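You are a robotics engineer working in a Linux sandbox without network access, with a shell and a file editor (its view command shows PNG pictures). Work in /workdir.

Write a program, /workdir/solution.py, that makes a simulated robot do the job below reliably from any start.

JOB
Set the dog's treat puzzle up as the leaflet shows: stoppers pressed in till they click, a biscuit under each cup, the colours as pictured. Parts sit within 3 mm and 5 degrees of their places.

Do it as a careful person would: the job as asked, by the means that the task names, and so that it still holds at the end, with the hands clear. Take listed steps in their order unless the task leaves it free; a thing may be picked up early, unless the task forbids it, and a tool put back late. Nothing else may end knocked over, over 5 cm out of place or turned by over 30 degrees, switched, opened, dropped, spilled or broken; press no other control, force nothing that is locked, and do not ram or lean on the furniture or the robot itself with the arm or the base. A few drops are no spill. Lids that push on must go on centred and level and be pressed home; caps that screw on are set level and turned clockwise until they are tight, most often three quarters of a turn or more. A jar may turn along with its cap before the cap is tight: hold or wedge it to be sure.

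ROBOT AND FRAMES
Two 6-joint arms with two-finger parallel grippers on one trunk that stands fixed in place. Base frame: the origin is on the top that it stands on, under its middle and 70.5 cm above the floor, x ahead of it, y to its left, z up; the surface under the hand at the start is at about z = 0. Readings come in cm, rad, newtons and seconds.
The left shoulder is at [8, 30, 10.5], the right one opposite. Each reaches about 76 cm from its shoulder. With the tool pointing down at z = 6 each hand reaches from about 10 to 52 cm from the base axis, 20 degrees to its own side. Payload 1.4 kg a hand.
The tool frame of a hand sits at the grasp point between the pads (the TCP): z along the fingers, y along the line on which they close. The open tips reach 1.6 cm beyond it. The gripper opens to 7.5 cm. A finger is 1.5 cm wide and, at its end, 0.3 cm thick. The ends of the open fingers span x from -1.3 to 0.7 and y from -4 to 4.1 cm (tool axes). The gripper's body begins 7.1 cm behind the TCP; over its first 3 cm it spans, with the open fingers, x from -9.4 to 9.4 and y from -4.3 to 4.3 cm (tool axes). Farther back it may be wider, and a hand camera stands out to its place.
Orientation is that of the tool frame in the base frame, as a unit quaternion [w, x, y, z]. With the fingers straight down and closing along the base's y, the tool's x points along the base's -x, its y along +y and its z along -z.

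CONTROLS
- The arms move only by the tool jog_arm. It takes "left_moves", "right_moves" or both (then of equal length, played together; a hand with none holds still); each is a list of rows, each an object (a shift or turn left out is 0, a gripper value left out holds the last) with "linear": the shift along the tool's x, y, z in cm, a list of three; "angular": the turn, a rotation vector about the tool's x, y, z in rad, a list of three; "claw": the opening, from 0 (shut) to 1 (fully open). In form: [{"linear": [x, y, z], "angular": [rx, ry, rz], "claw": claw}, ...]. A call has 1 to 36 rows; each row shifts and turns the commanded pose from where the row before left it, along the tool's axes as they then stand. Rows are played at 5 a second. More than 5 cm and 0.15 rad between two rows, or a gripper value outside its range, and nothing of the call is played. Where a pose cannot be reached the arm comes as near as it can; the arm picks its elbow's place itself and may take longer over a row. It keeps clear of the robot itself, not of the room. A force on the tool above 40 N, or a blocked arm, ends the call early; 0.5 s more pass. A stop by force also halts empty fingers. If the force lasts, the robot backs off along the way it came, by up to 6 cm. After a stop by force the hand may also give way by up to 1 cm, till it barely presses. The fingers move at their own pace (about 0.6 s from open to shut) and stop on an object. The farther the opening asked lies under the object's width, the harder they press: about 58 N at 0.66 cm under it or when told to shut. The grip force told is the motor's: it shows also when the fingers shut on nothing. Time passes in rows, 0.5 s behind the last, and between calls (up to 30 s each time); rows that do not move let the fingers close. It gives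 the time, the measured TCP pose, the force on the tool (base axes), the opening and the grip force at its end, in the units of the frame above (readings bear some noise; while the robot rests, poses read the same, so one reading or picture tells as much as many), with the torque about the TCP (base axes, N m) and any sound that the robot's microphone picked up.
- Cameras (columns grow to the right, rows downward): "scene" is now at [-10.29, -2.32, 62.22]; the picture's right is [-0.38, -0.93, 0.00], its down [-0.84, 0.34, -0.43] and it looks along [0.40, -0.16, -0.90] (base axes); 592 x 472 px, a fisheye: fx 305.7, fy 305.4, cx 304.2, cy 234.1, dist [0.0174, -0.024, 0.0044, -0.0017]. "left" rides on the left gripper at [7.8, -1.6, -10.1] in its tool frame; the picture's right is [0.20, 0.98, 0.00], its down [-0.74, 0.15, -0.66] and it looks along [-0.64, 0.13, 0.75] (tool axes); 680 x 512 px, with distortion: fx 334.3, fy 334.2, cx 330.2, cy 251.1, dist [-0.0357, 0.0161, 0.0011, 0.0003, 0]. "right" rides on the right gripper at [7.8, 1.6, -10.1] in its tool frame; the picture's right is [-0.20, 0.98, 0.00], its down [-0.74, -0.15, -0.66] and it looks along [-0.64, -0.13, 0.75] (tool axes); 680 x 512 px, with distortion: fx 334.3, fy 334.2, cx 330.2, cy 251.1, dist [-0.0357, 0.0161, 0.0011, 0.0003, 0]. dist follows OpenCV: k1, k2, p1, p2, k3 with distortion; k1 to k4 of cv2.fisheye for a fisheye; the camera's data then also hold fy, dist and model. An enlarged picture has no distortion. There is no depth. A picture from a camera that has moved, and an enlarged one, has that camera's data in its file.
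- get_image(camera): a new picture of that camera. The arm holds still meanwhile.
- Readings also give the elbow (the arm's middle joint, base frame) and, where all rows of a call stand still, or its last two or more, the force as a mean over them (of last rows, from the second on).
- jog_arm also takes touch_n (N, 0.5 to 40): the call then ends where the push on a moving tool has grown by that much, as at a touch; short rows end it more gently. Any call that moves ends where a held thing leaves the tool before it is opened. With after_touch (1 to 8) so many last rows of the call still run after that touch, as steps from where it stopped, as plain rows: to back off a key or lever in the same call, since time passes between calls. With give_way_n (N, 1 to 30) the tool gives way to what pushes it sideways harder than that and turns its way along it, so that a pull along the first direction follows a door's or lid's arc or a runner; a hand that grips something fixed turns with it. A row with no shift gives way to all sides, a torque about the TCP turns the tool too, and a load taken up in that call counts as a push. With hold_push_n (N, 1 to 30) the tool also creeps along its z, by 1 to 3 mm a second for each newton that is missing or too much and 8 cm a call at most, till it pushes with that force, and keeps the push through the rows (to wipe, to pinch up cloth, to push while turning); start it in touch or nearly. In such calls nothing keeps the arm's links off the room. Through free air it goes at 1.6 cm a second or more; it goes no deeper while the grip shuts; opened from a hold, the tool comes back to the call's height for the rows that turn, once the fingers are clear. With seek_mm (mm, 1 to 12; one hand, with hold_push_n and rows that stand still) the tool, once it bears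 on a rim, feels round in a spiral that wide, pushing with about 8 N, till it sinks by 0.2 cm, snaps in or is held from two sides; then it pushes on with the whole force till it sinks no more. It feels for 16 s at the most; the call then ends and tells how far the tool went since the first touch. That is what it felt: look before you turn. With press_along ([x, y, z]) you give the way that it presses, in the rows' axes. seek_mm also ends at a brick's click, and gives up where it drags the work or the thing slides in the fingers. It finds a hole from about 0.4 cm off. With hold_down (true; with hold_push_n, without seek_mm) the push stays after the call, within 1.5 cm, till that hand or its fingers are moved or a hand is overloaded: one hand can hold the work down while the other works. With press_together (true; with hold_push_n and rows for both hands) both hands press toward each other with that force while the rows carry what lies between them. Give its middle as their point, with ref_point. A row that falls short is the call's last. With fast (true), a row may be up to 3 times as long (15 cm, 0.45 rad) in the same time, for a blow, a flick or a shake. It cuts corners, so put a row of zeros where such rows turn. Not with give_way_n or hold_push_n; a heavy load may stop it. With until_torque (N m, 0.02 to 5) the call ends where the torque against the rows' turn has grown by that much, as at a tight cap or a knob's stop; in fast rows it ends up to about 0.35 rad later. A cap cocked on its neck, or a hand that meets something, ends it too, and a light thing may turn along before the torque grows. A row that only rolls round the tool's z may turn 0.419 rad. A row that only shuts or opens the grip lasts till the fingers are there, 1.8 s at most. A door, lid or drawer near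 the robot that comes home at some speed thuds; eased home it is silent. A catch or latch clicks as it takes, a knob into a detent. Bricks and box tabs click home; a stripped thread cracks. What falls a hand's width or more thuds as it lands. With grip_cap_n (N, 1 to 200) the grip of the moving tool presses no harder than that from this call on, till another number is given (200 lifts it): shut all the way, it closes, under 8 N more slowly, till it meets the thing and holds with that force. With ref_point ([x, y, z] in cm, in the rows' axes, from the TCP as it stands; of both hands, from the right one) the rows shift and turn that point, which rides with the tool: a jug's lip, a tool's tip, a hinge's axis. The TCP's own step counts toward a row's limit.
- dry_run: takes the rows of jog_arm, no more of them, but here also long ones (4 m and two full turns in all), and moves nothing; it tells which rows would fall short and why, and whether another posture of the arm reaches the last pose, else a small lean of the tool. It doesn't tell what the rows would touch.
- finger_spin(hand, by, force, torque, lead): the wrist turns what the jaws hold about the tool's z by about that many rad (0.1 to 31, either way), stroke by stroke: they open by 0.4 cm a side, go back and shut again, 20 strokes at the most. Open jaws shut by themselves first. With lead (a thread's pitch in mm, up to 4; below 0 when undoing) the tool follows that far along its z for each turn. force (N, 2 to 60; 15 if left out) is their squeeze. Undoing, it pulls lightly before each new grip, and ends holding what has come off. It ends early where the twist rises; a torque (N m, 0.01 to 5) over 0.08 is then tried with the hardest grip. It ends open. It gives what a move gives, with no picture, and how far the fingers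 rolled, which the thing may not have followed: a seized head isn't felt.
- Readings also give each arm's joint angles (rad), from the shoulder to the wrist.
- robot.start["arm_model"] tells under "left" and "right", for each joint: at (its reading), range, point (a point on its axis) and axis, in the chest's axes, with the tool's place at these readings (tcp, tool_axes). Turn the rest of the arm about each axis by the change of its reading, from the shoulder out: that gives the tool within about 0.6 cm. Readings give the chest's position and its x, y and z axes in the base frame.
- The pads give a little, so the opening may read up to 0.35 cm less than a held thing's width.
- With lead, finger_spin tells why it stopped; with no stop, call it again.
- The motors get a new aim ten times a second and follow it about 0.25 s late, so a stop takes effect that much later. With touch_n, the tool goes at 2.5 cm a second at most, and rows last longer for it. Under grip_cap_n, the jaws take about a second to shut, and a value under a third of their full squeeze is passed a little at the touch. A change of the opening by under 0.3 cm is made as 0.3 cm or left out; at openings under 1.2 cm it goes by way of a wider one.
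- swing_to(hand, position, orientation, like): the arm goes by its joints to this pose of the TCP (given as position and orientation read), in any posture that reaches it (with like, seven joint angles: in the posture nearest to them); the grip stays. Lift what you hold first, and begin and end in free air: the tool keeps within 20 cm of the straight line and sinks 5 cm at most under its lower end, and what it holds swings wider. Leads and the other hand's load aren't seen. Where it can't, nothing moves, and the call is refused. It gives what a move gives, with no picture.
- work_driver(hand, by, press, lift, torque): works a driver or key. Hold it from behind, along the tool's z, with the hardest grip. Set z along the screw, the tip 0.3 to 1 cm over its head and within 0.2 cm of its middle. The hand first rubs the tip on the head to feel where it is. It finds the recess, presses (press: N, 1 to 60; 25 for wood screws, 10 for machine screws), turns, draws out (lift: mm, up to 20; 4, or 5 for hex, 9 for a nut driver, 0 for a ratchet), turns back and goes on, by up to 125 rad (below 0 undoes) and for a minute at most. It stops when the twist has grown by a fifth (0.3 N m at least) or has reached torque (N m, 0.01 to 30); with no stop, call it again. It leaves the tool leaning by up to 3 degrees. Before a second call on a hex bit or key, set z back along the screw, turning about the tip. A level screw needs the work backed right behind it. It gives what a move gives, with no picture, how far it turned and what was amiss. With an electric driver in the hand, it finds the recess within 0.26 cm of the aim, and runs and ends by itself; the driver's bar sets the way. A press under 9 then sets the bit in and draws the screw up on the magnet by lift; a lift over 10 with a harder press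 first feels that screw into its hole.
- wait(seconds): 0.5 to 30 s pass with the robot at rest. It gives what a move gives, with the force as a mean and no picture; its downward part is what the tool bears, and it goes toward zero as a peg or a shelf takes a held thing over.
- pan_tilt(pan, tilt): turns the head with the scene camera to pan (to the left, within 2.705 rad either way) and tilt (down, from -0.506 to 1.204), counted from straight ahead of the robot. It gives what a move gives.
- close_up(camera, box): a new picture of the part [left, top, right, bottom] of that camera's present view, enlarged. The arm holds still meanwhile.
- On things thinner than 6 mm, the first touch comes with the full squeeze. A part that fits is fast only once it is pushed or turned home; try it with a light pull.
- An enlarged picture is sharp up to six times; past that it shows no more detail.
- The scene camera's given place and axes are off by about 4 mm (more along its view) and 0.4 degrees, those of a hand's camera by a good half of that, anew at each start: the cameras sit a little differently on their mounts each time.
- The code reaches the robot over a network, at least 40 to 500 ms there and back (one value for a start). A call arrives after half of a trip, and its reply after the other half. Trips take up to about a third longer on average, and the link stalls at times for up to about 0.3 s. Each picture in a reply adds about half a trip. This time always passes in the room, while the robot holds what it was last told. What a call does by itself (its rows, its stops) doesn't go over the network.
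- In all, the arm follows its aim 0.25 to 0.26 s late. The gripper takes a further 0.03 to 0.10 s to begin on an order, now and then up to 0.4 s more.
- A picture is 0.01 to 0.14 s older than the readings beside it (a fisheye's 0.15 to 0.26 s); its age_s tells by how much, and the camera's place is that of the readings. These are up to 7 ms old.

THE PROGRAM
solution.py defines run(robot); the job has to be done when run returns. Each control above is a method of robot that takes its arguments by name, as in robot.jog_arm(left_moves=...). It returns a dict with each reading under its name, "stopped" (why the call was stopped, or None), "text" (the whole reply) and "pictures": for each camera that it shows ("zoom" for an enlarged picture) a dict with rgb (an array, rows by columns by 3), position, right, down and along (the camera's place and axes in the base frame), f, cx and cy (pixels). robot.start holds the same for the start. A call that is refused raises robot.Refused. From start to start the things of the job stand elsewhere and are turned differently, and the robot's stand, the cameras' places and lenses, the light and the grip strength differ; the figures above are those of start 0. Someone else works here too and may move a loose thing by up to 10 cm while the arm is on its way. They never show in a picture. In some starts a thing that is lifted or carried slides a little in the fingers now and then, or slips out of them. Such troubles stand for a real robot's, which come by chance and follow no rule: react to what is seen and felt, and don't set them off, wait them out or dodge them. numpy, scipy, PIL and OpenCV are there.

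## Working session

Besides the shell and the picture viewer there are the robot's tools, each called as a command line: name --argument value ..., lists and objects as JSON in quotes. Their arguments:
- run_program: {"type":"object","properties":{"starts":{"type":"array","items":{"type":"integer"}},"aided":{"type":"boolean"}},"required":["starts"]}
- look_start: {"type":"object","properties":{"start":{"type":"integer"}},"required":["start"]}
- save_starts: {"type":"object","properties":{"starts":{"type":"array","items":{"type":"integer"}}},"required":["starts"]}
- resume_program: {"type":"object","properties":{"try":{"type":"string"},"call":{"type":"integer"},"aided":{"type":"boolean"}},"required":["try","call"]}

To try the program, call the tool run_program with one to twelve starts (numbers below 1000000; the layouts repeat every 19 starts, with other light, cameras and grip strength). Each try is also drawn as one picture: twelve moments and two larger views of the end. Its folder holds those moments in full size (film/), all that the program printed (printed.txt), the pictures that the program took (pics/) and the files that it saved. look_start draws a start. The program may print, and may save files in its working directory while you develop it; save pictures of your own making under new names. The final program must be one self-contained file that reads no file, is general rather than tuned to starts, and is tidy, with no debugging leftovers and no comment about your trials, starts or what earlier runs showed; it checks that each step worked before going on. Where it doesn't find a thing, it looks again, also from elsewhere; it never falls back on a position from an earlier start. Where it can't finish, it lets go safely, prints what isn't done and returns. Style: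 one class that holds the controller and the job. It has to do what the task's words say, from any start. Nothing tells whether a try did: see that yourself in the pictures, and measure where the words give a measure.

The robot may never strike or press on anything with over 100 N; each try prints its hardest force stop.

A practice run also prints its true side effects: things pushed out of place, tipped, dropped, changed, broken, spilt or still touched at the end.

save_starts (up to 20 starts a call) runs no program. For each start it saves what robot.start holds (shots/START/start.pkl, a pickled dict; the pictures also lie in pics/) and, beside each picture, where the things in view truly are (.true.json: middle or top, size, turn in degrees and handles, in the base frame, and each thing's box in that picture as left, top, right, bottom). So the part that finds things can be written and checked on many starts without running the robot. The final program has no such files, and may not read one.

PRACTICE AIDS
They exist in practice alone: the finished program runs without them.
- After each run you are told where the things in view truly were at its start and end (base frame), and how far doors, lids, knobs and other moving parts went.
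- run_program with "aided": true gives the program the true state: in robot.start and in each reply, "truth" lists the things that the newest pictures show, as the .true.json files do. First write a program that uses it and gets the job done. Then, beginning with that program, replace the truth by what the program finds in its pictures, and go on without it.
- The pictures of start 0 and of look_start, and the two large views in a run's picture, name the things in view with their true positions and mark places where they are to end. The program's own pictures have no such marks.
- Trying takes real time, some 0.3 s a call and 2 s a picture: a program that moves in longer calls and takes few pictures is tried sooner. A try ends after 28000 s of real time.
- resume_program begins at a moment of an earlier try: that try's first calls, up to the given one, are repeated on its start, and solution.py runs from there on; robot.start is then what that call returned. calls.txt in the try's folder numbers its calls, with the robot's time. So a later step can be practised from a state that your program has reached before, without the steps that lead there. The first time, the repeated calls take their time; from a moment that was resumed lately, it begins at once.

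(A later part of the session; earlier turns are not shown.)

View /workdir/tmp/a.png

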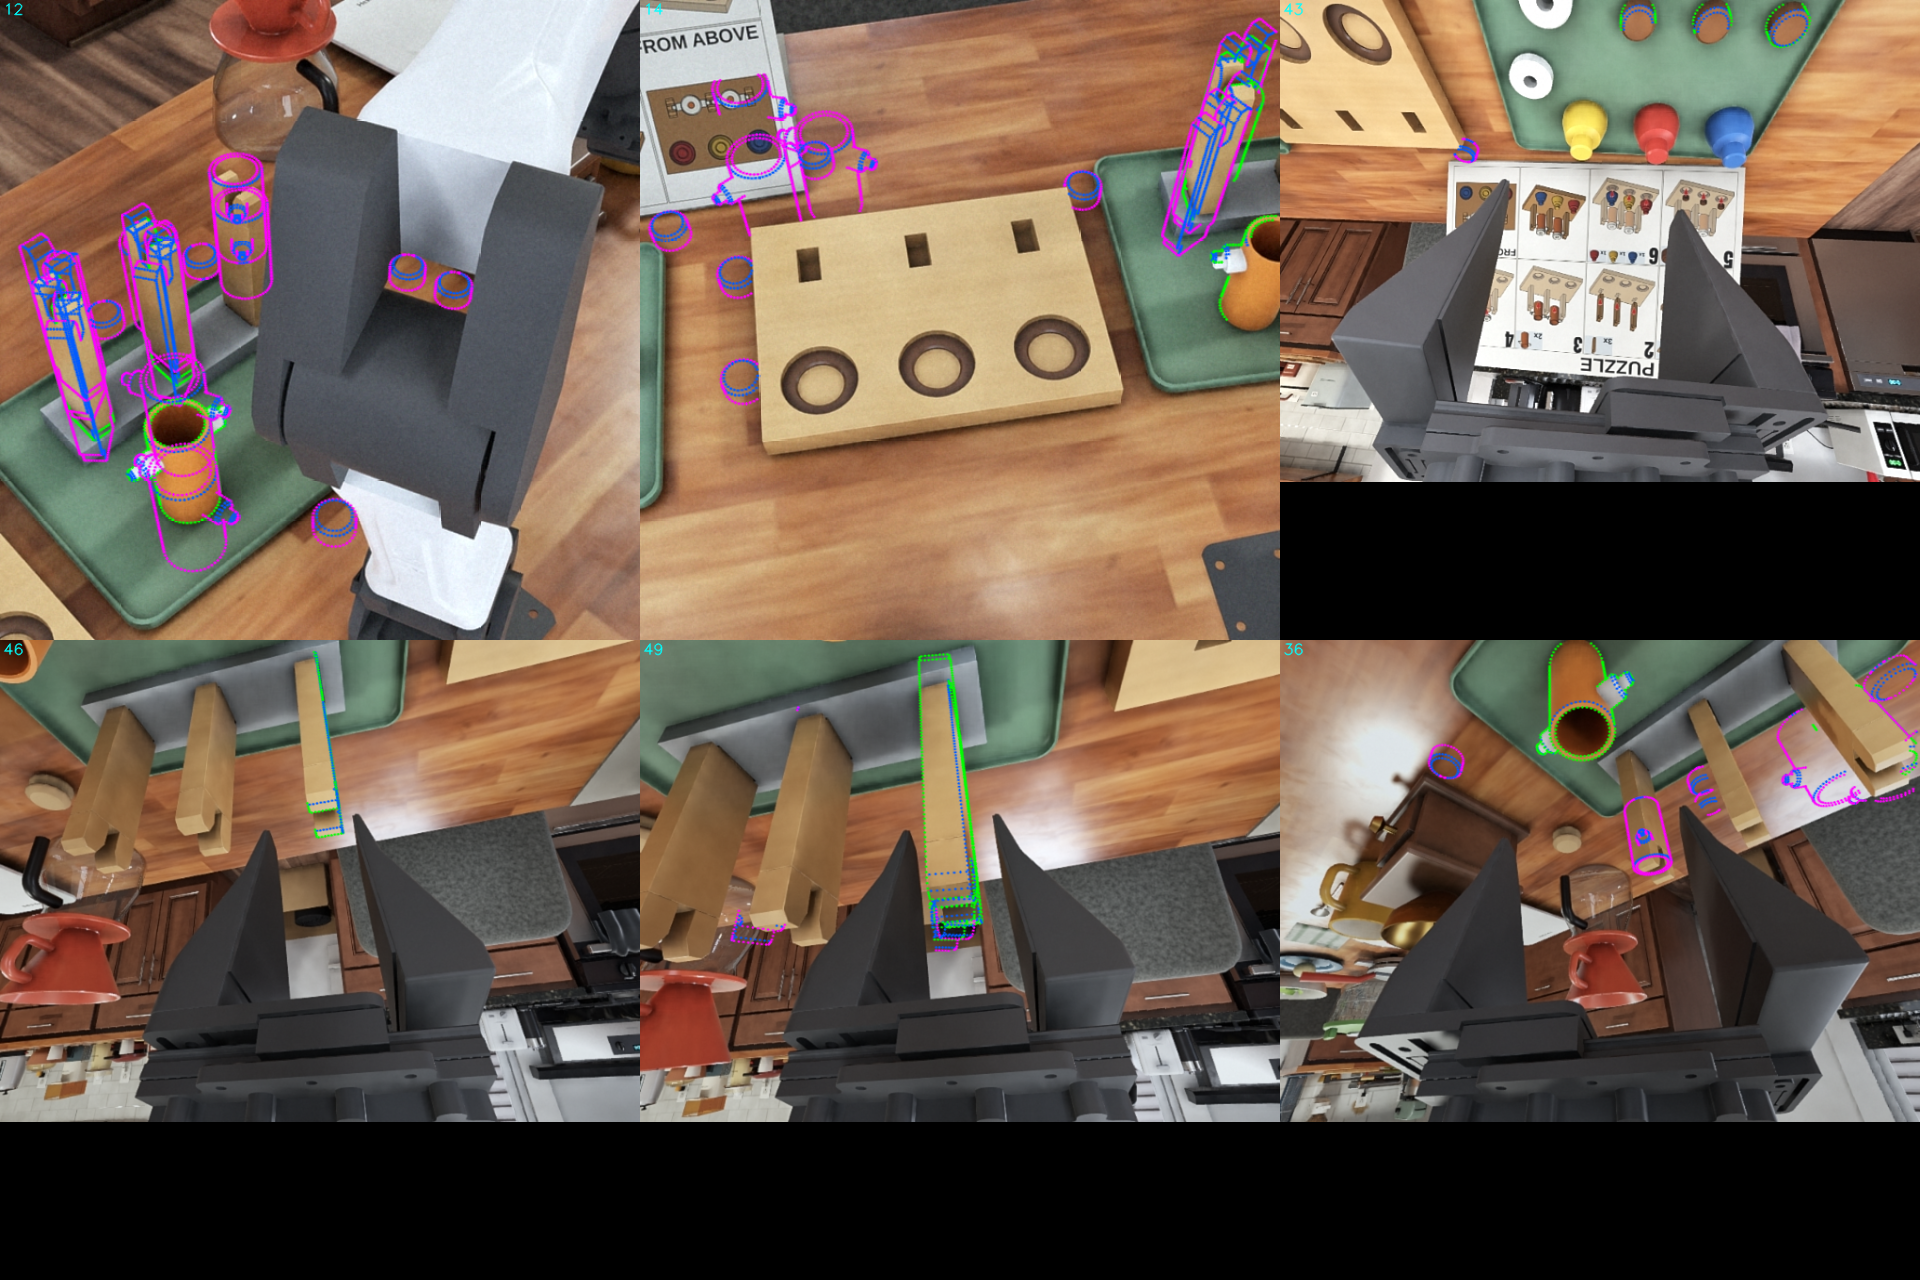

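```bash
cd /workdir && wc -l src/*.py && cat src/d_job.py
```

```text
  502 src/a_geom.py
   89 src/b_parts.py
  146 src/c_arm.py
  543 src/d_job.py
  148 src/z_dev.py
 1428 total


# ---------------------------------------------------------------- the job

SEEN, FOUND = 0.33, 0.42


class TreatPuzzle:
    """Moves the arms, keeps track of the parts and builds the puzzle.

    A step that goes wrong raises RuntimeError; `fit_in` then looks again and repeats it.
    """

    def __init__(self, robot):
        self.robot = robot
        self.arms = [make_arm(robot.start, name) for name in ("left", "right")]
        self.head_mount = np.eye(4)
        self.board = self.leaflet = None
        self.loose, self.placed, self.steps = [], [], []
        self.note(robot.start)

    # ------------------------------------------------------------ what stands where

    def things(self, *without):
        """Everything known that stands, as (shape, pose)."""
        items = [self.board, self.leaflet, *self.loose, *self.placed]
        return [(item.kind, self.pose_of(item)) for item in items if item and all(item is not w for w in without)]

    def pose_of(self, item):
        return self.board.T @ item.seat if hasattr(item, "seat") else item.T

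    def forget(self, item):
        self.loose = [other for other in self.loose if other is not item]
        self.placed = [other for other in self.placed if other is not item]

    def missing(self):
        kinds = list(KIT)
        for item in self.loose + self.placed + [arm.held for arm in self.arms if arm.held]:
            del kinds[next(i for i, kind in enumerate(kinds) if kind is item.kind)]
        return kinds

    def room(self, arm, tool, hand):
        """The free distance round a hand and what it holds, and the height of their lowest point."""
        bodies = [(hand, tool)] + ([(arm.held.kind, tool @ arm.held.grip)] if arm.held else [])
        lowest = min(carry(T, body.points)[:, 2].min() for body, T in bodies)
        return clearance(bodies, self.things() + ROBOT), lowest

    # ------------------------------------------------------------ moving

    def note(self, reply):
        for arm in self.arms:
            joints = np.array(reply[arm.name + "_joint angles"])[arm.moving]
            arm.q = joints_at(arm, read_tool(reply, arm.name), joints)
            arm.gap = reply[arm.name + "_finger_gap"]

    def jog(self, arm, rows, **options):
        """Plays rows and returns the last reply; it ends early where the robot stops."""
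        arm.parked = False
        for first in range(0, len(rows), 36):
            reply = self.robot.jog_arm(**{arm.name + "_moves": rows[first:first + 36]}, **options)
            self.note(reply)
            if reply["stopped"] or "out of reach" in reply["text"]:
                break
        return reply

    def move(self, arm, target, tolerance=0.3, pace=1.5, **options):
        """Moves the tool straight to a pose and tells whether nothing stopped it."""
        for _ in range(3):
            path = glide(arm, arm.q, target, pace)
            if self.jog(arm, rows_along(arm, path), **options)["stopped"]:
                return False
            if distance(tool_at(arm), tool_at(arm, path[-1])) < tolerance:
                break
        return True

    def travel(self, arm, target, gap=None):
        """Lifts the hand as far as needed to pass over everything, and brings it down to a pose."""
        goal = solve(arm, target)
        floor = 17 if self.missing() else 2.5
        hand = gripper(max(arm.gap, gap or 0), arm.side)
        best = None
        for height in range(6, 36, 3):
            up, down = (glide(arm, q, shift(z=max(0, height - tool_at(arm, q)[2, 3])) @ tool_at(arm, q))
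                        for q in (arm.q, goal))
            across = sweep(up[-1], down[-1])
            rooms = np.array([self.room(arm, tool_at(arm, q), hand) for q in across[::2] + across[-1:]])
            spare = min(rooms[:, 0].min() - 1.8, rooms[:, 1].min() - floor)
            if best is None or spare > best[0] + 0.1:
                best = spare, up + across + down[::-1]
            if spare >= 0:
                break
        rows = rows_along(arm, best[1])
        if gap is not None:
            rows[len(rows) // 2]["claw"] = min(gap / 7.5, 1.0)
        if self.jog(arm, rows)["stopped"] or distance(tool_at(arm), tool_at(arm, goal)) > 3:
            raise RuntimeError(f"the {arm.name} arm was stopped on its way")

    def set_gap(self, arm, gap, **options):
        self.jog(arm, [{"claw": min(gap / 7.5, 1.0)}, {}, {}], **options)

    def rise(self, arm):
        """Lifts a hand straight up from among the things."""
        tool = tool_at(arm)
        if tool[2, 3] < 21:
            self.move(arm, shift(z=22 - tool[2, 3]) @ tool, tolerance=2)

    def park(self, arm):
        if not arm.parked:
            yaw = 70 * arm.side
            self.travel(arm, tool_pose(carry(level(arm.points[0] * [1, 1, 0], yaw), (23, 0, 22)), yaw, 24))
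            arm.parked = True

    def use(self, arm):
        """Gets the other arms out of this one's way; with None, all arms out of the head's view."""
        for other in self.arms:
            if other is not arm:
                self.park(other)

    # ------------------------------------------------------------ seeing

    def look(self, arm):
        view = make_view(self.robot.get_image(camera=arm.name)["pictures"][arm.name])
        arm.q = joints_at(arm, view.T @ inverse(arm.read_mount), arm.q - arm.offsets)
        view.T = tool_at(arm) @ arm.mount
        view.hiders = [(gripper(arm.gap + (0.7 if arm.held else 0), None), tool_at(arm))]
        return view

    def overview(self, point, width):
        """An enlarged picture from the head of the stretch of table round a point."""
        self.use(None)
        camera = make_view(self.robot.start["pictures"]["scene"])
        sight = np.asarray(point) - camera.T[:3, 3]
        down = np.arctan2(-sight[2], np.hypot(sight[0], sight[1]))
        self.note(self.robot.pan_tilt(pan=float(np.arctan2(sight[1], sight[0])), tilt=float(min(down, 1.2))))
        half = camera.f[0] * np.arctan(width / 2 / np.linalg.norm(sight))
        box = np.r_[np.maximum(camera.centre - half, 0), np.minimum(camera.centre + half, camera.size)]
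        view = make_view(self.robot.close_up(camera="scene", box=box.astype(int).tolist())["pictures"]["zoom"])
        view.T = view.T @ self.head_mount
        return view

    def look_at(self, arm, point):
        """Takes a picture of a point on the table from as near as is safe."""
        self.use(arm)
        for height in (13, 17, 21, 25):
            target = tool_pose(point, bearing(arm, point), 18) @ shift(z=-height)
            room, lowest = self.room(arm, tool_at(arm, solve(arm, target)), gripper(7.5, arm.side))
            if room > 2.5 and lowest > 17:
                break
        self.travel(arm, target, None if arm.held else 7.5)
        return self.look(arm)

    @staticmethod
    def shows(view, kind, result, others):
        """Whether a fit leaves no doubt that it has found a thing of this kind."""
        return result.share > FOUND and result.sight > 0.4 and colour_match(view, kind, result.T, others) > 0.5

    def detect(self, view, kind, attitudes, places, count, others, spread):
        """Up to `count` poses at which the picture clearly shows a thing of this kind."""
        guesses = [T for T in search(view, kind, attitudes, places, count + 4) if clearance([(kind, T)], others, 0) > -1]
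        fits = [fit(view, kind, T, spread, 2.5 * kind.grain, others, tries=3) for T in guesses]
        poses = []
        for result in sorted(fits, key=lambda result: -result.share):
            free = clearance([(kind, result.T)], others + [(kind, T) for T in poses], 0) > -0.6
            apart = all(distance(T @ shift(*kind.middle), result.T @ shift(*kind.middle)) > 2.7 for T in poses)
            if free and apart and self.shows(view, kind, result, others):
                poses.append(result.T)
        return poses[:count]

    def spot(self, view, kind, count, x_range=(10, 48), y_range=(-66, 50)):
        foot = kind.points[:, 2].min()
        attitudes = [level((0, 0, -foot), yaw) for yaw in (range(-90, 90, 10) if kind.period == 180 else [0])]
        places = table_places(x_range, y_range, TRAY_FLOOR, 1.3 * kind.grain)
        spread = 1, 1, 0.25, 0.4, 0.4, 10 if kind.period == 180 else 0.1
        return self.detect(view, kind, attitudes, places, count, self.things(), spread)

    def find_board(self):
        """Finds the board, which lies flat on the table and so also shows how the head's camera is off."""
        attitudes = [level((0, 0, 0), yaw) for yaw in range(-45, 46, 3)]
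        for point in (28, -8, 0), (28, 12, 0), (28, -28, 0):
            view = self.overview(point, 50)
            for guess in search(view, BOARD, attitudes, table_places((10, 50), (-40, 30), 0, 0.65), 5):
                others = [(item.kind, guess @ item.seat) for item in self.placed]
                result = fit(view, BOARD, guess, (2, 2, 1, 0.4, 0.4, 5), 1.25, others, tries=3)
                if self.shows(view, BOARD, result, others):
                    self.board = SimpleNamespace(kind=BOARD, T=level((*result.T[:2, 3], 0), heading(result.T)))
                    self.head_mount = self.head_mount @ inverse(view.T) @ self.board.T @ inverse(result.T) @ view.T
                    return
        raise RuntimeError("the board is nowhere to be seen")

    def read_leaflet(self):
        """The cups in the order of the wells, as the leaflet's view from above has them."""
        attitudes = [level((0, 0, 0), yaw) for yaw in range(-30, 31, 3)]
        places = table_places((25, 60), (-45, 45), 0, 1.0)
        disc, slips = (table_places((-size, size), (-size, size), 0, 0.25) @ PAGE for size in (0.6, 2.0))
        pictured = slips[:, None, None] + PICTURED_WELLS[:, None] + disc
        for point in (50, 15, 10), (50, -10, 10), (45, 30, 10), (50, 5, 5):
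            view = self.overview(point, 62)
            for T in self.detect(view, LEAFLET, attitudes, places, 1, [], (2, 2, 0.3, 0.3, 0.3, 5)):
                self.leaflet = SimpleNamespace(kind=LEAFLET, T=T)
                colours = np.median(sample(view.smooth, project(view, carry(T, pictured))), axis=2)
                matches = [(resemblance(colours, [cup.printed for cup in order]).min(1).max(), order)
                           for order in permutations(CUPS)]
                (match, order), (second, _) = sorted(matches, key=lambda match: -match[0])[:2]
                if match > max(0.2, 1.5 * second):
                    return order
        raise RuntimeError("the leaflet cannot be read")

    def collect(self, view):
        for kind in {kind.name: kind for kind in self.missing()}.values():
            count = sum(other is kind for other in self.missing())
            self.loose += [SimpleNamespace(kind=kind, T=T) for T in self.spot(view, kind, count)]

    def scan(self):
        """Finds the loose parts anew, as far as the head can see them."""
        self.loose = []
        for point in (29, 22, 2), (29, -42, 5), (29, -10, 2):
            if self.missing():
                self.collect(self.overview(point, 46))

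    def hunt(self):
        """Looks for the missing parts with the hands' cameras, from one place after another."""
        left, right = self.arms
        for arm, x, y in (right, 30, -44), (right, 28, -56), (right, 30, -30), (left, 29, 24), (left, 30, 8):
            if self.missing():
                self.collect(self.look_at(arm, np.array([x, y, 0.0])))

    def sight_board(self, arm, view, first):
        """Where a hand's picture has the board; at first the arm's errors may put it far from its place."""
        T = self.board.T
        if first:
            attitudes = [turn((np.array(step) - 1) * 4 * DEG) @ pose(T[:3, :3]) for step in np.ndindex(3, 3, 3)]
            places = T[:3, 3] + np.vstack([table_places((-4, 4), (-4, 4), z, 0.65) for z in (-1.5, 0, 1.5)])
            result = fit(view, BOARD, T, (2, 2, 2, 4, 4, 4), 1.2, starts=search(view, BOARD, attitudes, places, 5), tries=3)
        else:
            wrist = inverse(T) @ tool_at(arm) @ shift(z=-12)
            result = fit(view, BOARD, T, (1, 1, 1, 4, 4, 4), 1.2, pivot=wrist, tries=6)
        if result.share < FOUND:
            if first:
                raise RuntimeError("the board is not where it was")
            return self.sight_board(arm, view, True)
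        return result.T

    def calibrate(self, arm):
        """Finds the camera's place from the fingers, and the arm's errors from three views of the board."""
        self.use(arm)
        sightings = []
        for aside, roll, lean, height in (-4, 0, 16, 12), (10, 30, 35, 18), (6, 40, 5, 9):
            point = carry(self.board.T, (0, aside * arm.side, BOARD_TOP))
            target = tool_pose(point, bearing(arm, point) + roll * arm.side, lean) @ shift(z=-height)
            if sightings:
                self.jog(arm, rows_along(arm, sweep(arm.q, solve(arm, target))))
            else:
                self.travel(arm, target)
            view, tool = self.look(arm), tool_at(arm)
            if not sightings:
                bare = SimpleNamespace(**{**vars(view), "hiders": []})
                fingers = fit(bare, gripper(arm.gap, None), tool, (0.2, 0.2, 0.2, 0.1, 0.1, 0.1), 0.7, pivot=np.eye(4))
                arm.mount = inverse(fingers.T) @ view.T
                view.T = tool @ arm.mount
            joints = arm.q - arm.offsets
            sightings.append((joints, self.board.T @ inverse(self.sight_board(arm, view, not sightings)) @ tool))
            arm.offsets, arm.base = fit_errors(arm, sightings)
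            arm.q = joints + arm.offsets

    def track(self, view, item, reach):
        """Measures a loose part again; if it has been moved, looks round its old place."""
        kind, others = item.kind, self.things(item)
        spread = 1, 1, 0.25, 0.7, 0.7, 6 if kind.period == 180 else 0.1
        result = fit(view, kind, item.T, spread, reach, others, tries=5)
        if self.shows(view, kind, result, others):
            item.T = result.T
            return
        self.forget(item)
        x, y = item.T[:2, 3]
        found = self.spot(view, kind, 1, (x - 12, x + 12), (y - 12, y + 12))
        if not found:
            raise RuntimeError(f"the {kind.name} is not where it was")
        item.T = found[0]
        self.loose.append(item)

    def measure_held(self, arm, view, reach):
        item, tool, others = arm.held, tool_at(arm), self.things()
        result = fit(view, item.kind, tool @ item.taken, (0.6, 0.08, 0.6, 1, 8, 0.7), reach, others,
                     starts=[tool @ item.grip, tool @ item.taken], pivot=inverse(item.taken), tries=5)
        if result.share < SEEN:
            raise RuntimeError(f"the {item.kind.name} is not seen in the fingers")
        item.grip = inverse(tool) @ result.T
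        return result.T

    def measure_seat(self, view, kind, seat, hiders, reach):
        """Where a seat is now, from the board and the parts that it holds."""
        uprights = [item for item in self.placed if item.kind is UPRIGHT]
        others, model = self.things(self.board, *uprights) + hiders, board_with(uprights)
        result = fit(view, model, self.board.T, (0.5, 0.5, 0.3, 0.3, 0.3, 1.5), reach, others, tries=3)
        if kind is not STOPPER:
            if result.share < FOUND:
                raise RuntimeError("the board is not where it was")
            self.board.T = result.T
            return result.T @ seat
        bottle = min((item for item in self.placed if item.kind is BOTTLE), key=lambda item: distance(item.seat, seat))
        others = self.things(bottle) + hiders
        result = fit(view, BOTTLE, result.T @ bottle.seat, (0.2, 0.3, 0.2, 0.7, 4, 1), reach, others, pivot=np.eye(4), tries=3)
        if result.share < SEEN:
            raise RuntimeError("the bottle is not where it was")
        return result.T @ inverse(bottle.seat) @ seat

    # ------------------------------------------------------------ planning

    def best_turn(self, arm, kind, T, grasp, opening, lift, obstacles, strict=True):
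        """The cost and the turn, of those that leave a part at T as it is, that suit the arm best."""
        hand, margin = gripper(grasp.width + opening, arm.side), 0.1 if strict else 0.02
        options = []
        for yaw in range(0, 360, kind.period):
            twist = turn(Z * yaw * DEG)
            tool = T @ twist @ grasp.T
            if abs(wrap(heading(tool) + 180 - bearing(arm, tool[:3, 3]))) < 115:
                q = solve(arm, tool, margin=margin)
                raised = shift(z=lift) @ tool
                if reaches(arm, tool, q) and reaches(arm, raised, solve(arm, raised, q, margin)):
                    cost = ((q[4] - np.pi / 2) / 0.6) ** 2 + q[5] ** 2
                    if kind is STOPPER and T[2, 3] > 10:
                        cost += 6 * (tool[:3, 1] @ self.board.T[:3, 1]) ** 2
                    options.append((cost, twist))
        best = np.inf, None
        for cost, twist in sorted(options, key=lambda option: option[0]):
            if cost < best[0]:
                room = clearance([(hand, T @ twist @ grasp.T)], obstacles + ROBOT, 2)
                if room > (0.25 if strict else -0.2):
                    best = min(best, (cost + 3 * (2 - room) ** 2, twist), key=lambda option: option[0])
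        return best

    def plan(self, item, seat):
        """The arm and the grasp with which a part can both be taken and be put in its seat."""
        kind, best = item.kind, (np.inf, None, None)
        ends = (self.board.T @ seat, 0.8, kind.hover, self.things(item, self.board)), (item.T, 2, 1, self.things(item))
        for arm in sorted(self.arms, key=lambda arm: abs(arm.points[0, 1] - item.T[1, 3])):
            for grasp in sorted(kind.grasps, key=lambda grasp: grasp.cost):
                cost = grasp.cost
                for T, opening, lift, obstacles in ends:
                    if cost < best[0]:
                        more, twist = self.best_turn(arm, kind, T, grasp, opening, lift, obstacles)
                        cost += more
                if cost < best[0]:
                    best = cost, arm, SimpleNamespace(T=twist @ grasp.T, width=grasp.width)
        if best[1] is None:
            raise RuntimeError(f"neither arm can bring the {kind.name} to its place")
        return best[1:]

    # ------------------------------------------------------------ handling

    def standoff(self, kind, T, tool):
        """The pose, drawn back along the fingers, at which their tips are well above the part."""
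        top = carry(T, kind.points)[:, 2].max()
        return tool @ shift(z=-(top + 4.5 - tool[2, 3]) / max(-tool[2, 2], 0.6))

    def take(self, item, seat):
        kind = item.kind
        for _ in range(4):
            arm, grasp = self.plan(item, seat)
            self.use(arm)
            planned = item.T
            self.travel(arm, self.standoff(kind, item.T, item.T @ grasp.T), grasp.width + 2)
            self.track(self.look(arm), item, 1.2)
            if distance(planned, item.T) < 2 and angle(planned, item.T) < 12:
                break
        else:
            raise RuntimeError(f"the {kind.name} is seen at another place each time")
        self.move(arm, self.standoff(kind, item.T, item.T @ grasp.T), 0.5)
        self.move(arm, item.T @ grasp.T @ shift(z=-1.8), 0.5, touch_n=12)
        before = item.T
        self.track(self.look(arm), item, 0.5)
        if distance(before, item.T) > 1:
            raise RuntimeError(f"the {kind.name} has moved")
        self.move(arm, item.T @ grasp.T, 0.15, touch_n=10)
        self.set_gap(arm, 0, grip_cap_n=kind.force)
        if abs(arm.gap - grasp.width) > 0.6:
            raise RuntimeError(f"the fingers missed the {kind.name}")
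        self.forget(item)
        grip = inverse(tool_at(arm)) @ item.T
        item.taken = item.grip = shift(y=-carry(grip, carry(grasp.T, PAD))[1]) @ grip
        item.width, arm.held = grasp.width, item
        self.move(arm, shift(z=3) @ tool_at(arm), 1.0, pace=1.0)
        self.check_grip(arm)
        self.measure_held(arm, self.look(arm), 0.6)
        return arm

    def check_grip(self, arm):
        if arm.gap < arm.held.width - 0.8:
            name, arm.held = arm.held.kind.name, None
            raise RuntimeError(f"the {name} has slipped out of the fingers")

    def measure(self, arm, seat, reach):
        """The poses of the held part and of its seat, from one picture."""
        self.check_grip(arm)
        view = self.look(arm)
        held = self.measure_held(arm, view, reach)
        return held, self.measure_seat(view, arm.held.kind, seat, [(arm.held.kind, held)], reach)

    def bring(self, arm, goal, height, **options):
        """Moves the held part, in one go, to a height straight above a pose."""
        return self.move(arm, shift(z=height) @ goal @ inverse(arm.held.grip), np.inf, **options)

    def offset(self, arm, goal):
        """How far the held part is beside a pose and above it."""
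        self.check_grip(arm)
        x, y, z = (tool_at(arm) @ arm.held.grip - goal)[:3, 3]
        return np.hypot(x, y), z

    def align(self, arm, seat):
        """Brings the held part just above its seat and returns the seat's pose.

        Coming down in small steps keeps the joints' friction on one side, so that corrections take effect.
        """
        entry = arm.held.kind.entry
        for _ in range(5):
            held, goal = self.measure(arm, seat, 0.6)
            beside, above = self.offset(arm, goal)
            if beside < 0.4 and above < entry + 1.5 and angle(held, goal) < 2:
                break
            self.bring(arm, goal, entry + 1.0)
        for _ in range(8):
            beside, above = self.offset(arm, goal)
            if beside < 0.08 and above < entry + 0.55:
                break
            self.bring(arm, goal, max(above - 0.5, min(above, entry + 0.35), entry + 0.15))
        return goal

    def press(self, arm, goal):
        """Pushes the held part ever harder till it is home or clicks, and takes the push off again.

        The uprights lean over under the least sideways force, so the push has to be truly vertical.
        """
        def is_home():
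            return "heard" in reply if kind is STOPPER else self.offset(arm, goal)[1] < 0.15

        kind, force = arm.held.kind, 0
        path = glide(arm, arm.q, goal @ inverse(arm.held.grip), 0.4)
        rest, step = path[-1], yielding(arm, path[-1], goal[:3, 3])
        reply = self.jog(arm, rows_along(arm, path), **({} if kind is STOPPER else {"touch_n": 6}))
        while force < kind.push and not is_home() and not reply["stopped"]:
            reply = self.jog(arm, rows_along(arm, [rest + step * (force + more) for more in range(5)]))
            force += 4
        home = is_home() or kind is not STOPPER and self.offset(arm, goal)[1] < (0.5 if kind is BISCUIT else 0.27)
        if force:
            self.jog(arm, rows_along(arm, [rest + step * less for less in range(force, -1, -2)]))
        return home

    def lower(self, arm, seat):
        """Lowers the held part into its seat and tells whether it has gone home."""
        goal = self.align(arm, seat)
        if self.press(arm, goal):
            return True
        self.move(arm, shift(z=arm.held.kind.entry + 1.2 - self.offset(arm, goal)[1]) @ tool_at(arm), 0.5)
        return False

    def put(self, arm, seat):
        item, kind = arm.held, arm.held.kind
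        grasp = SimpleNamespace(T=inverse(item.grip), width=item.width)
        _, twist = self.best_turn(arm, kind, self.board.T @ seat, grasp, 0.8, kind.hover, self.things(self.board), False)
        if twist is None:
            raise RuntimeError(f"the {kind.name} has turned in the fingers")
        self.use(arm)
        self.travel(arm, shift(z=kind.hover) @ self.board.T @ seat @ twist @ inverse(item.grip))
        if not any(self.lower(arm, seat @ twist) for _ in range(4)):
            raise RuntimeError(f"the {kind.name} does not go in")
        self.set_gap(arm, item.width + 0.8)
        arm.held = None
        self.move(arm, self.standoff(kind, self.board.T @ seat, tool_at(arm)), 1.5)
        self.confirm(self.look(arm), kind, seat)
        self.placed.append(SimpleNamespace(kind=kind, seat=seat))

    def confirm(self, view, kind, seat):
        goal = self.measure_seat(view, kind, seat, [(kind, self.board.T @ seat)], 0.6)
        spread = 0.3, 0.3, 0.3, 3, 3, 3 if kind.period == 180 else 0.1
        result = fit(view, kind, goal, spread, 0.6, self.things(), pivot=np.eye(4), tries=5)
        return result.T, goal

    # ------------------------------------------------------------ the steps

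    def recover(self):
        """Gets the hands clear and finds everything anew."""
        for arm in self.arms:
            if not arm.parked:
                if not arm.held:
                    self.set_gap(arm, arm.gap + 1)
                self.rise(arm)
        self.find_board()
        self.scan()
        self.hunt()

    def fit_in(self, kind, seat):
        for attempt in range(3):
            try:
                if attempt:
                    self.recover()
                arm = next((arm for arm in self.arms if arm.held), None)
                if arm is None:
                    items = [item for item in self.loose if item.kind is kind]
                    if not items:
                        raise RuntimeError(f"no {kind.name} is to be seen")
                    arm = self.take(min(items, key=lambda item: distance(item.T, self.board.T @ seat)), seat)
                return self.put(arm, seat)
            except (RuntimeError, self.robot.Refused) as setback:
                print(f"Setback: {setback}")
        raise RuntimeError(f"the {kind.name} could not be put in its place")

    def prepare(self):
        for arm in self.arms:
            self.rise(arm)
        self.find_board()
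        cups = self.read_leaflet()
        self.scan()
        for _ in range(3):
            try:
                before = self.board.T
                for arm in self.arms:
                    self.calibrate(arm)
            except RuntimeError as setback:
                print(f"Setback: {setback}")
                before = None
            self.find_board()
            if before is not None and distance(before, self.board.T) < 0.3 and angle(before, self.board.T) < 1:
                break
        else:
            raise RuntimeError("the arms could not be calibrated")
        self.hunt()
        self.steps = [(UPRIGHT, seat) for seat in MORTISES] + [(BOTTLE, seat) for seat in CRADLES]
        self.steps += [(STOPPER, seat @ MOUTH) for seat in CRADLES] + [(BISCUIT, seat) for seat in HOLLOWS[::-1]]
        self.steps += list(zip(cups, WELLS))[::-1]

    def undone(self):
        return [(kind, seat) for kind, seat in self.steps
                if not any(item.kind is kind and item.seat is seat for item in self.placed)]

    def build(self):
        self.prepare()
        while self.undone():
            self.fit_in(*self.undone()[0])
        self.use(None)


def run(robot):
    TreatPuzzle(robot).build()
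```

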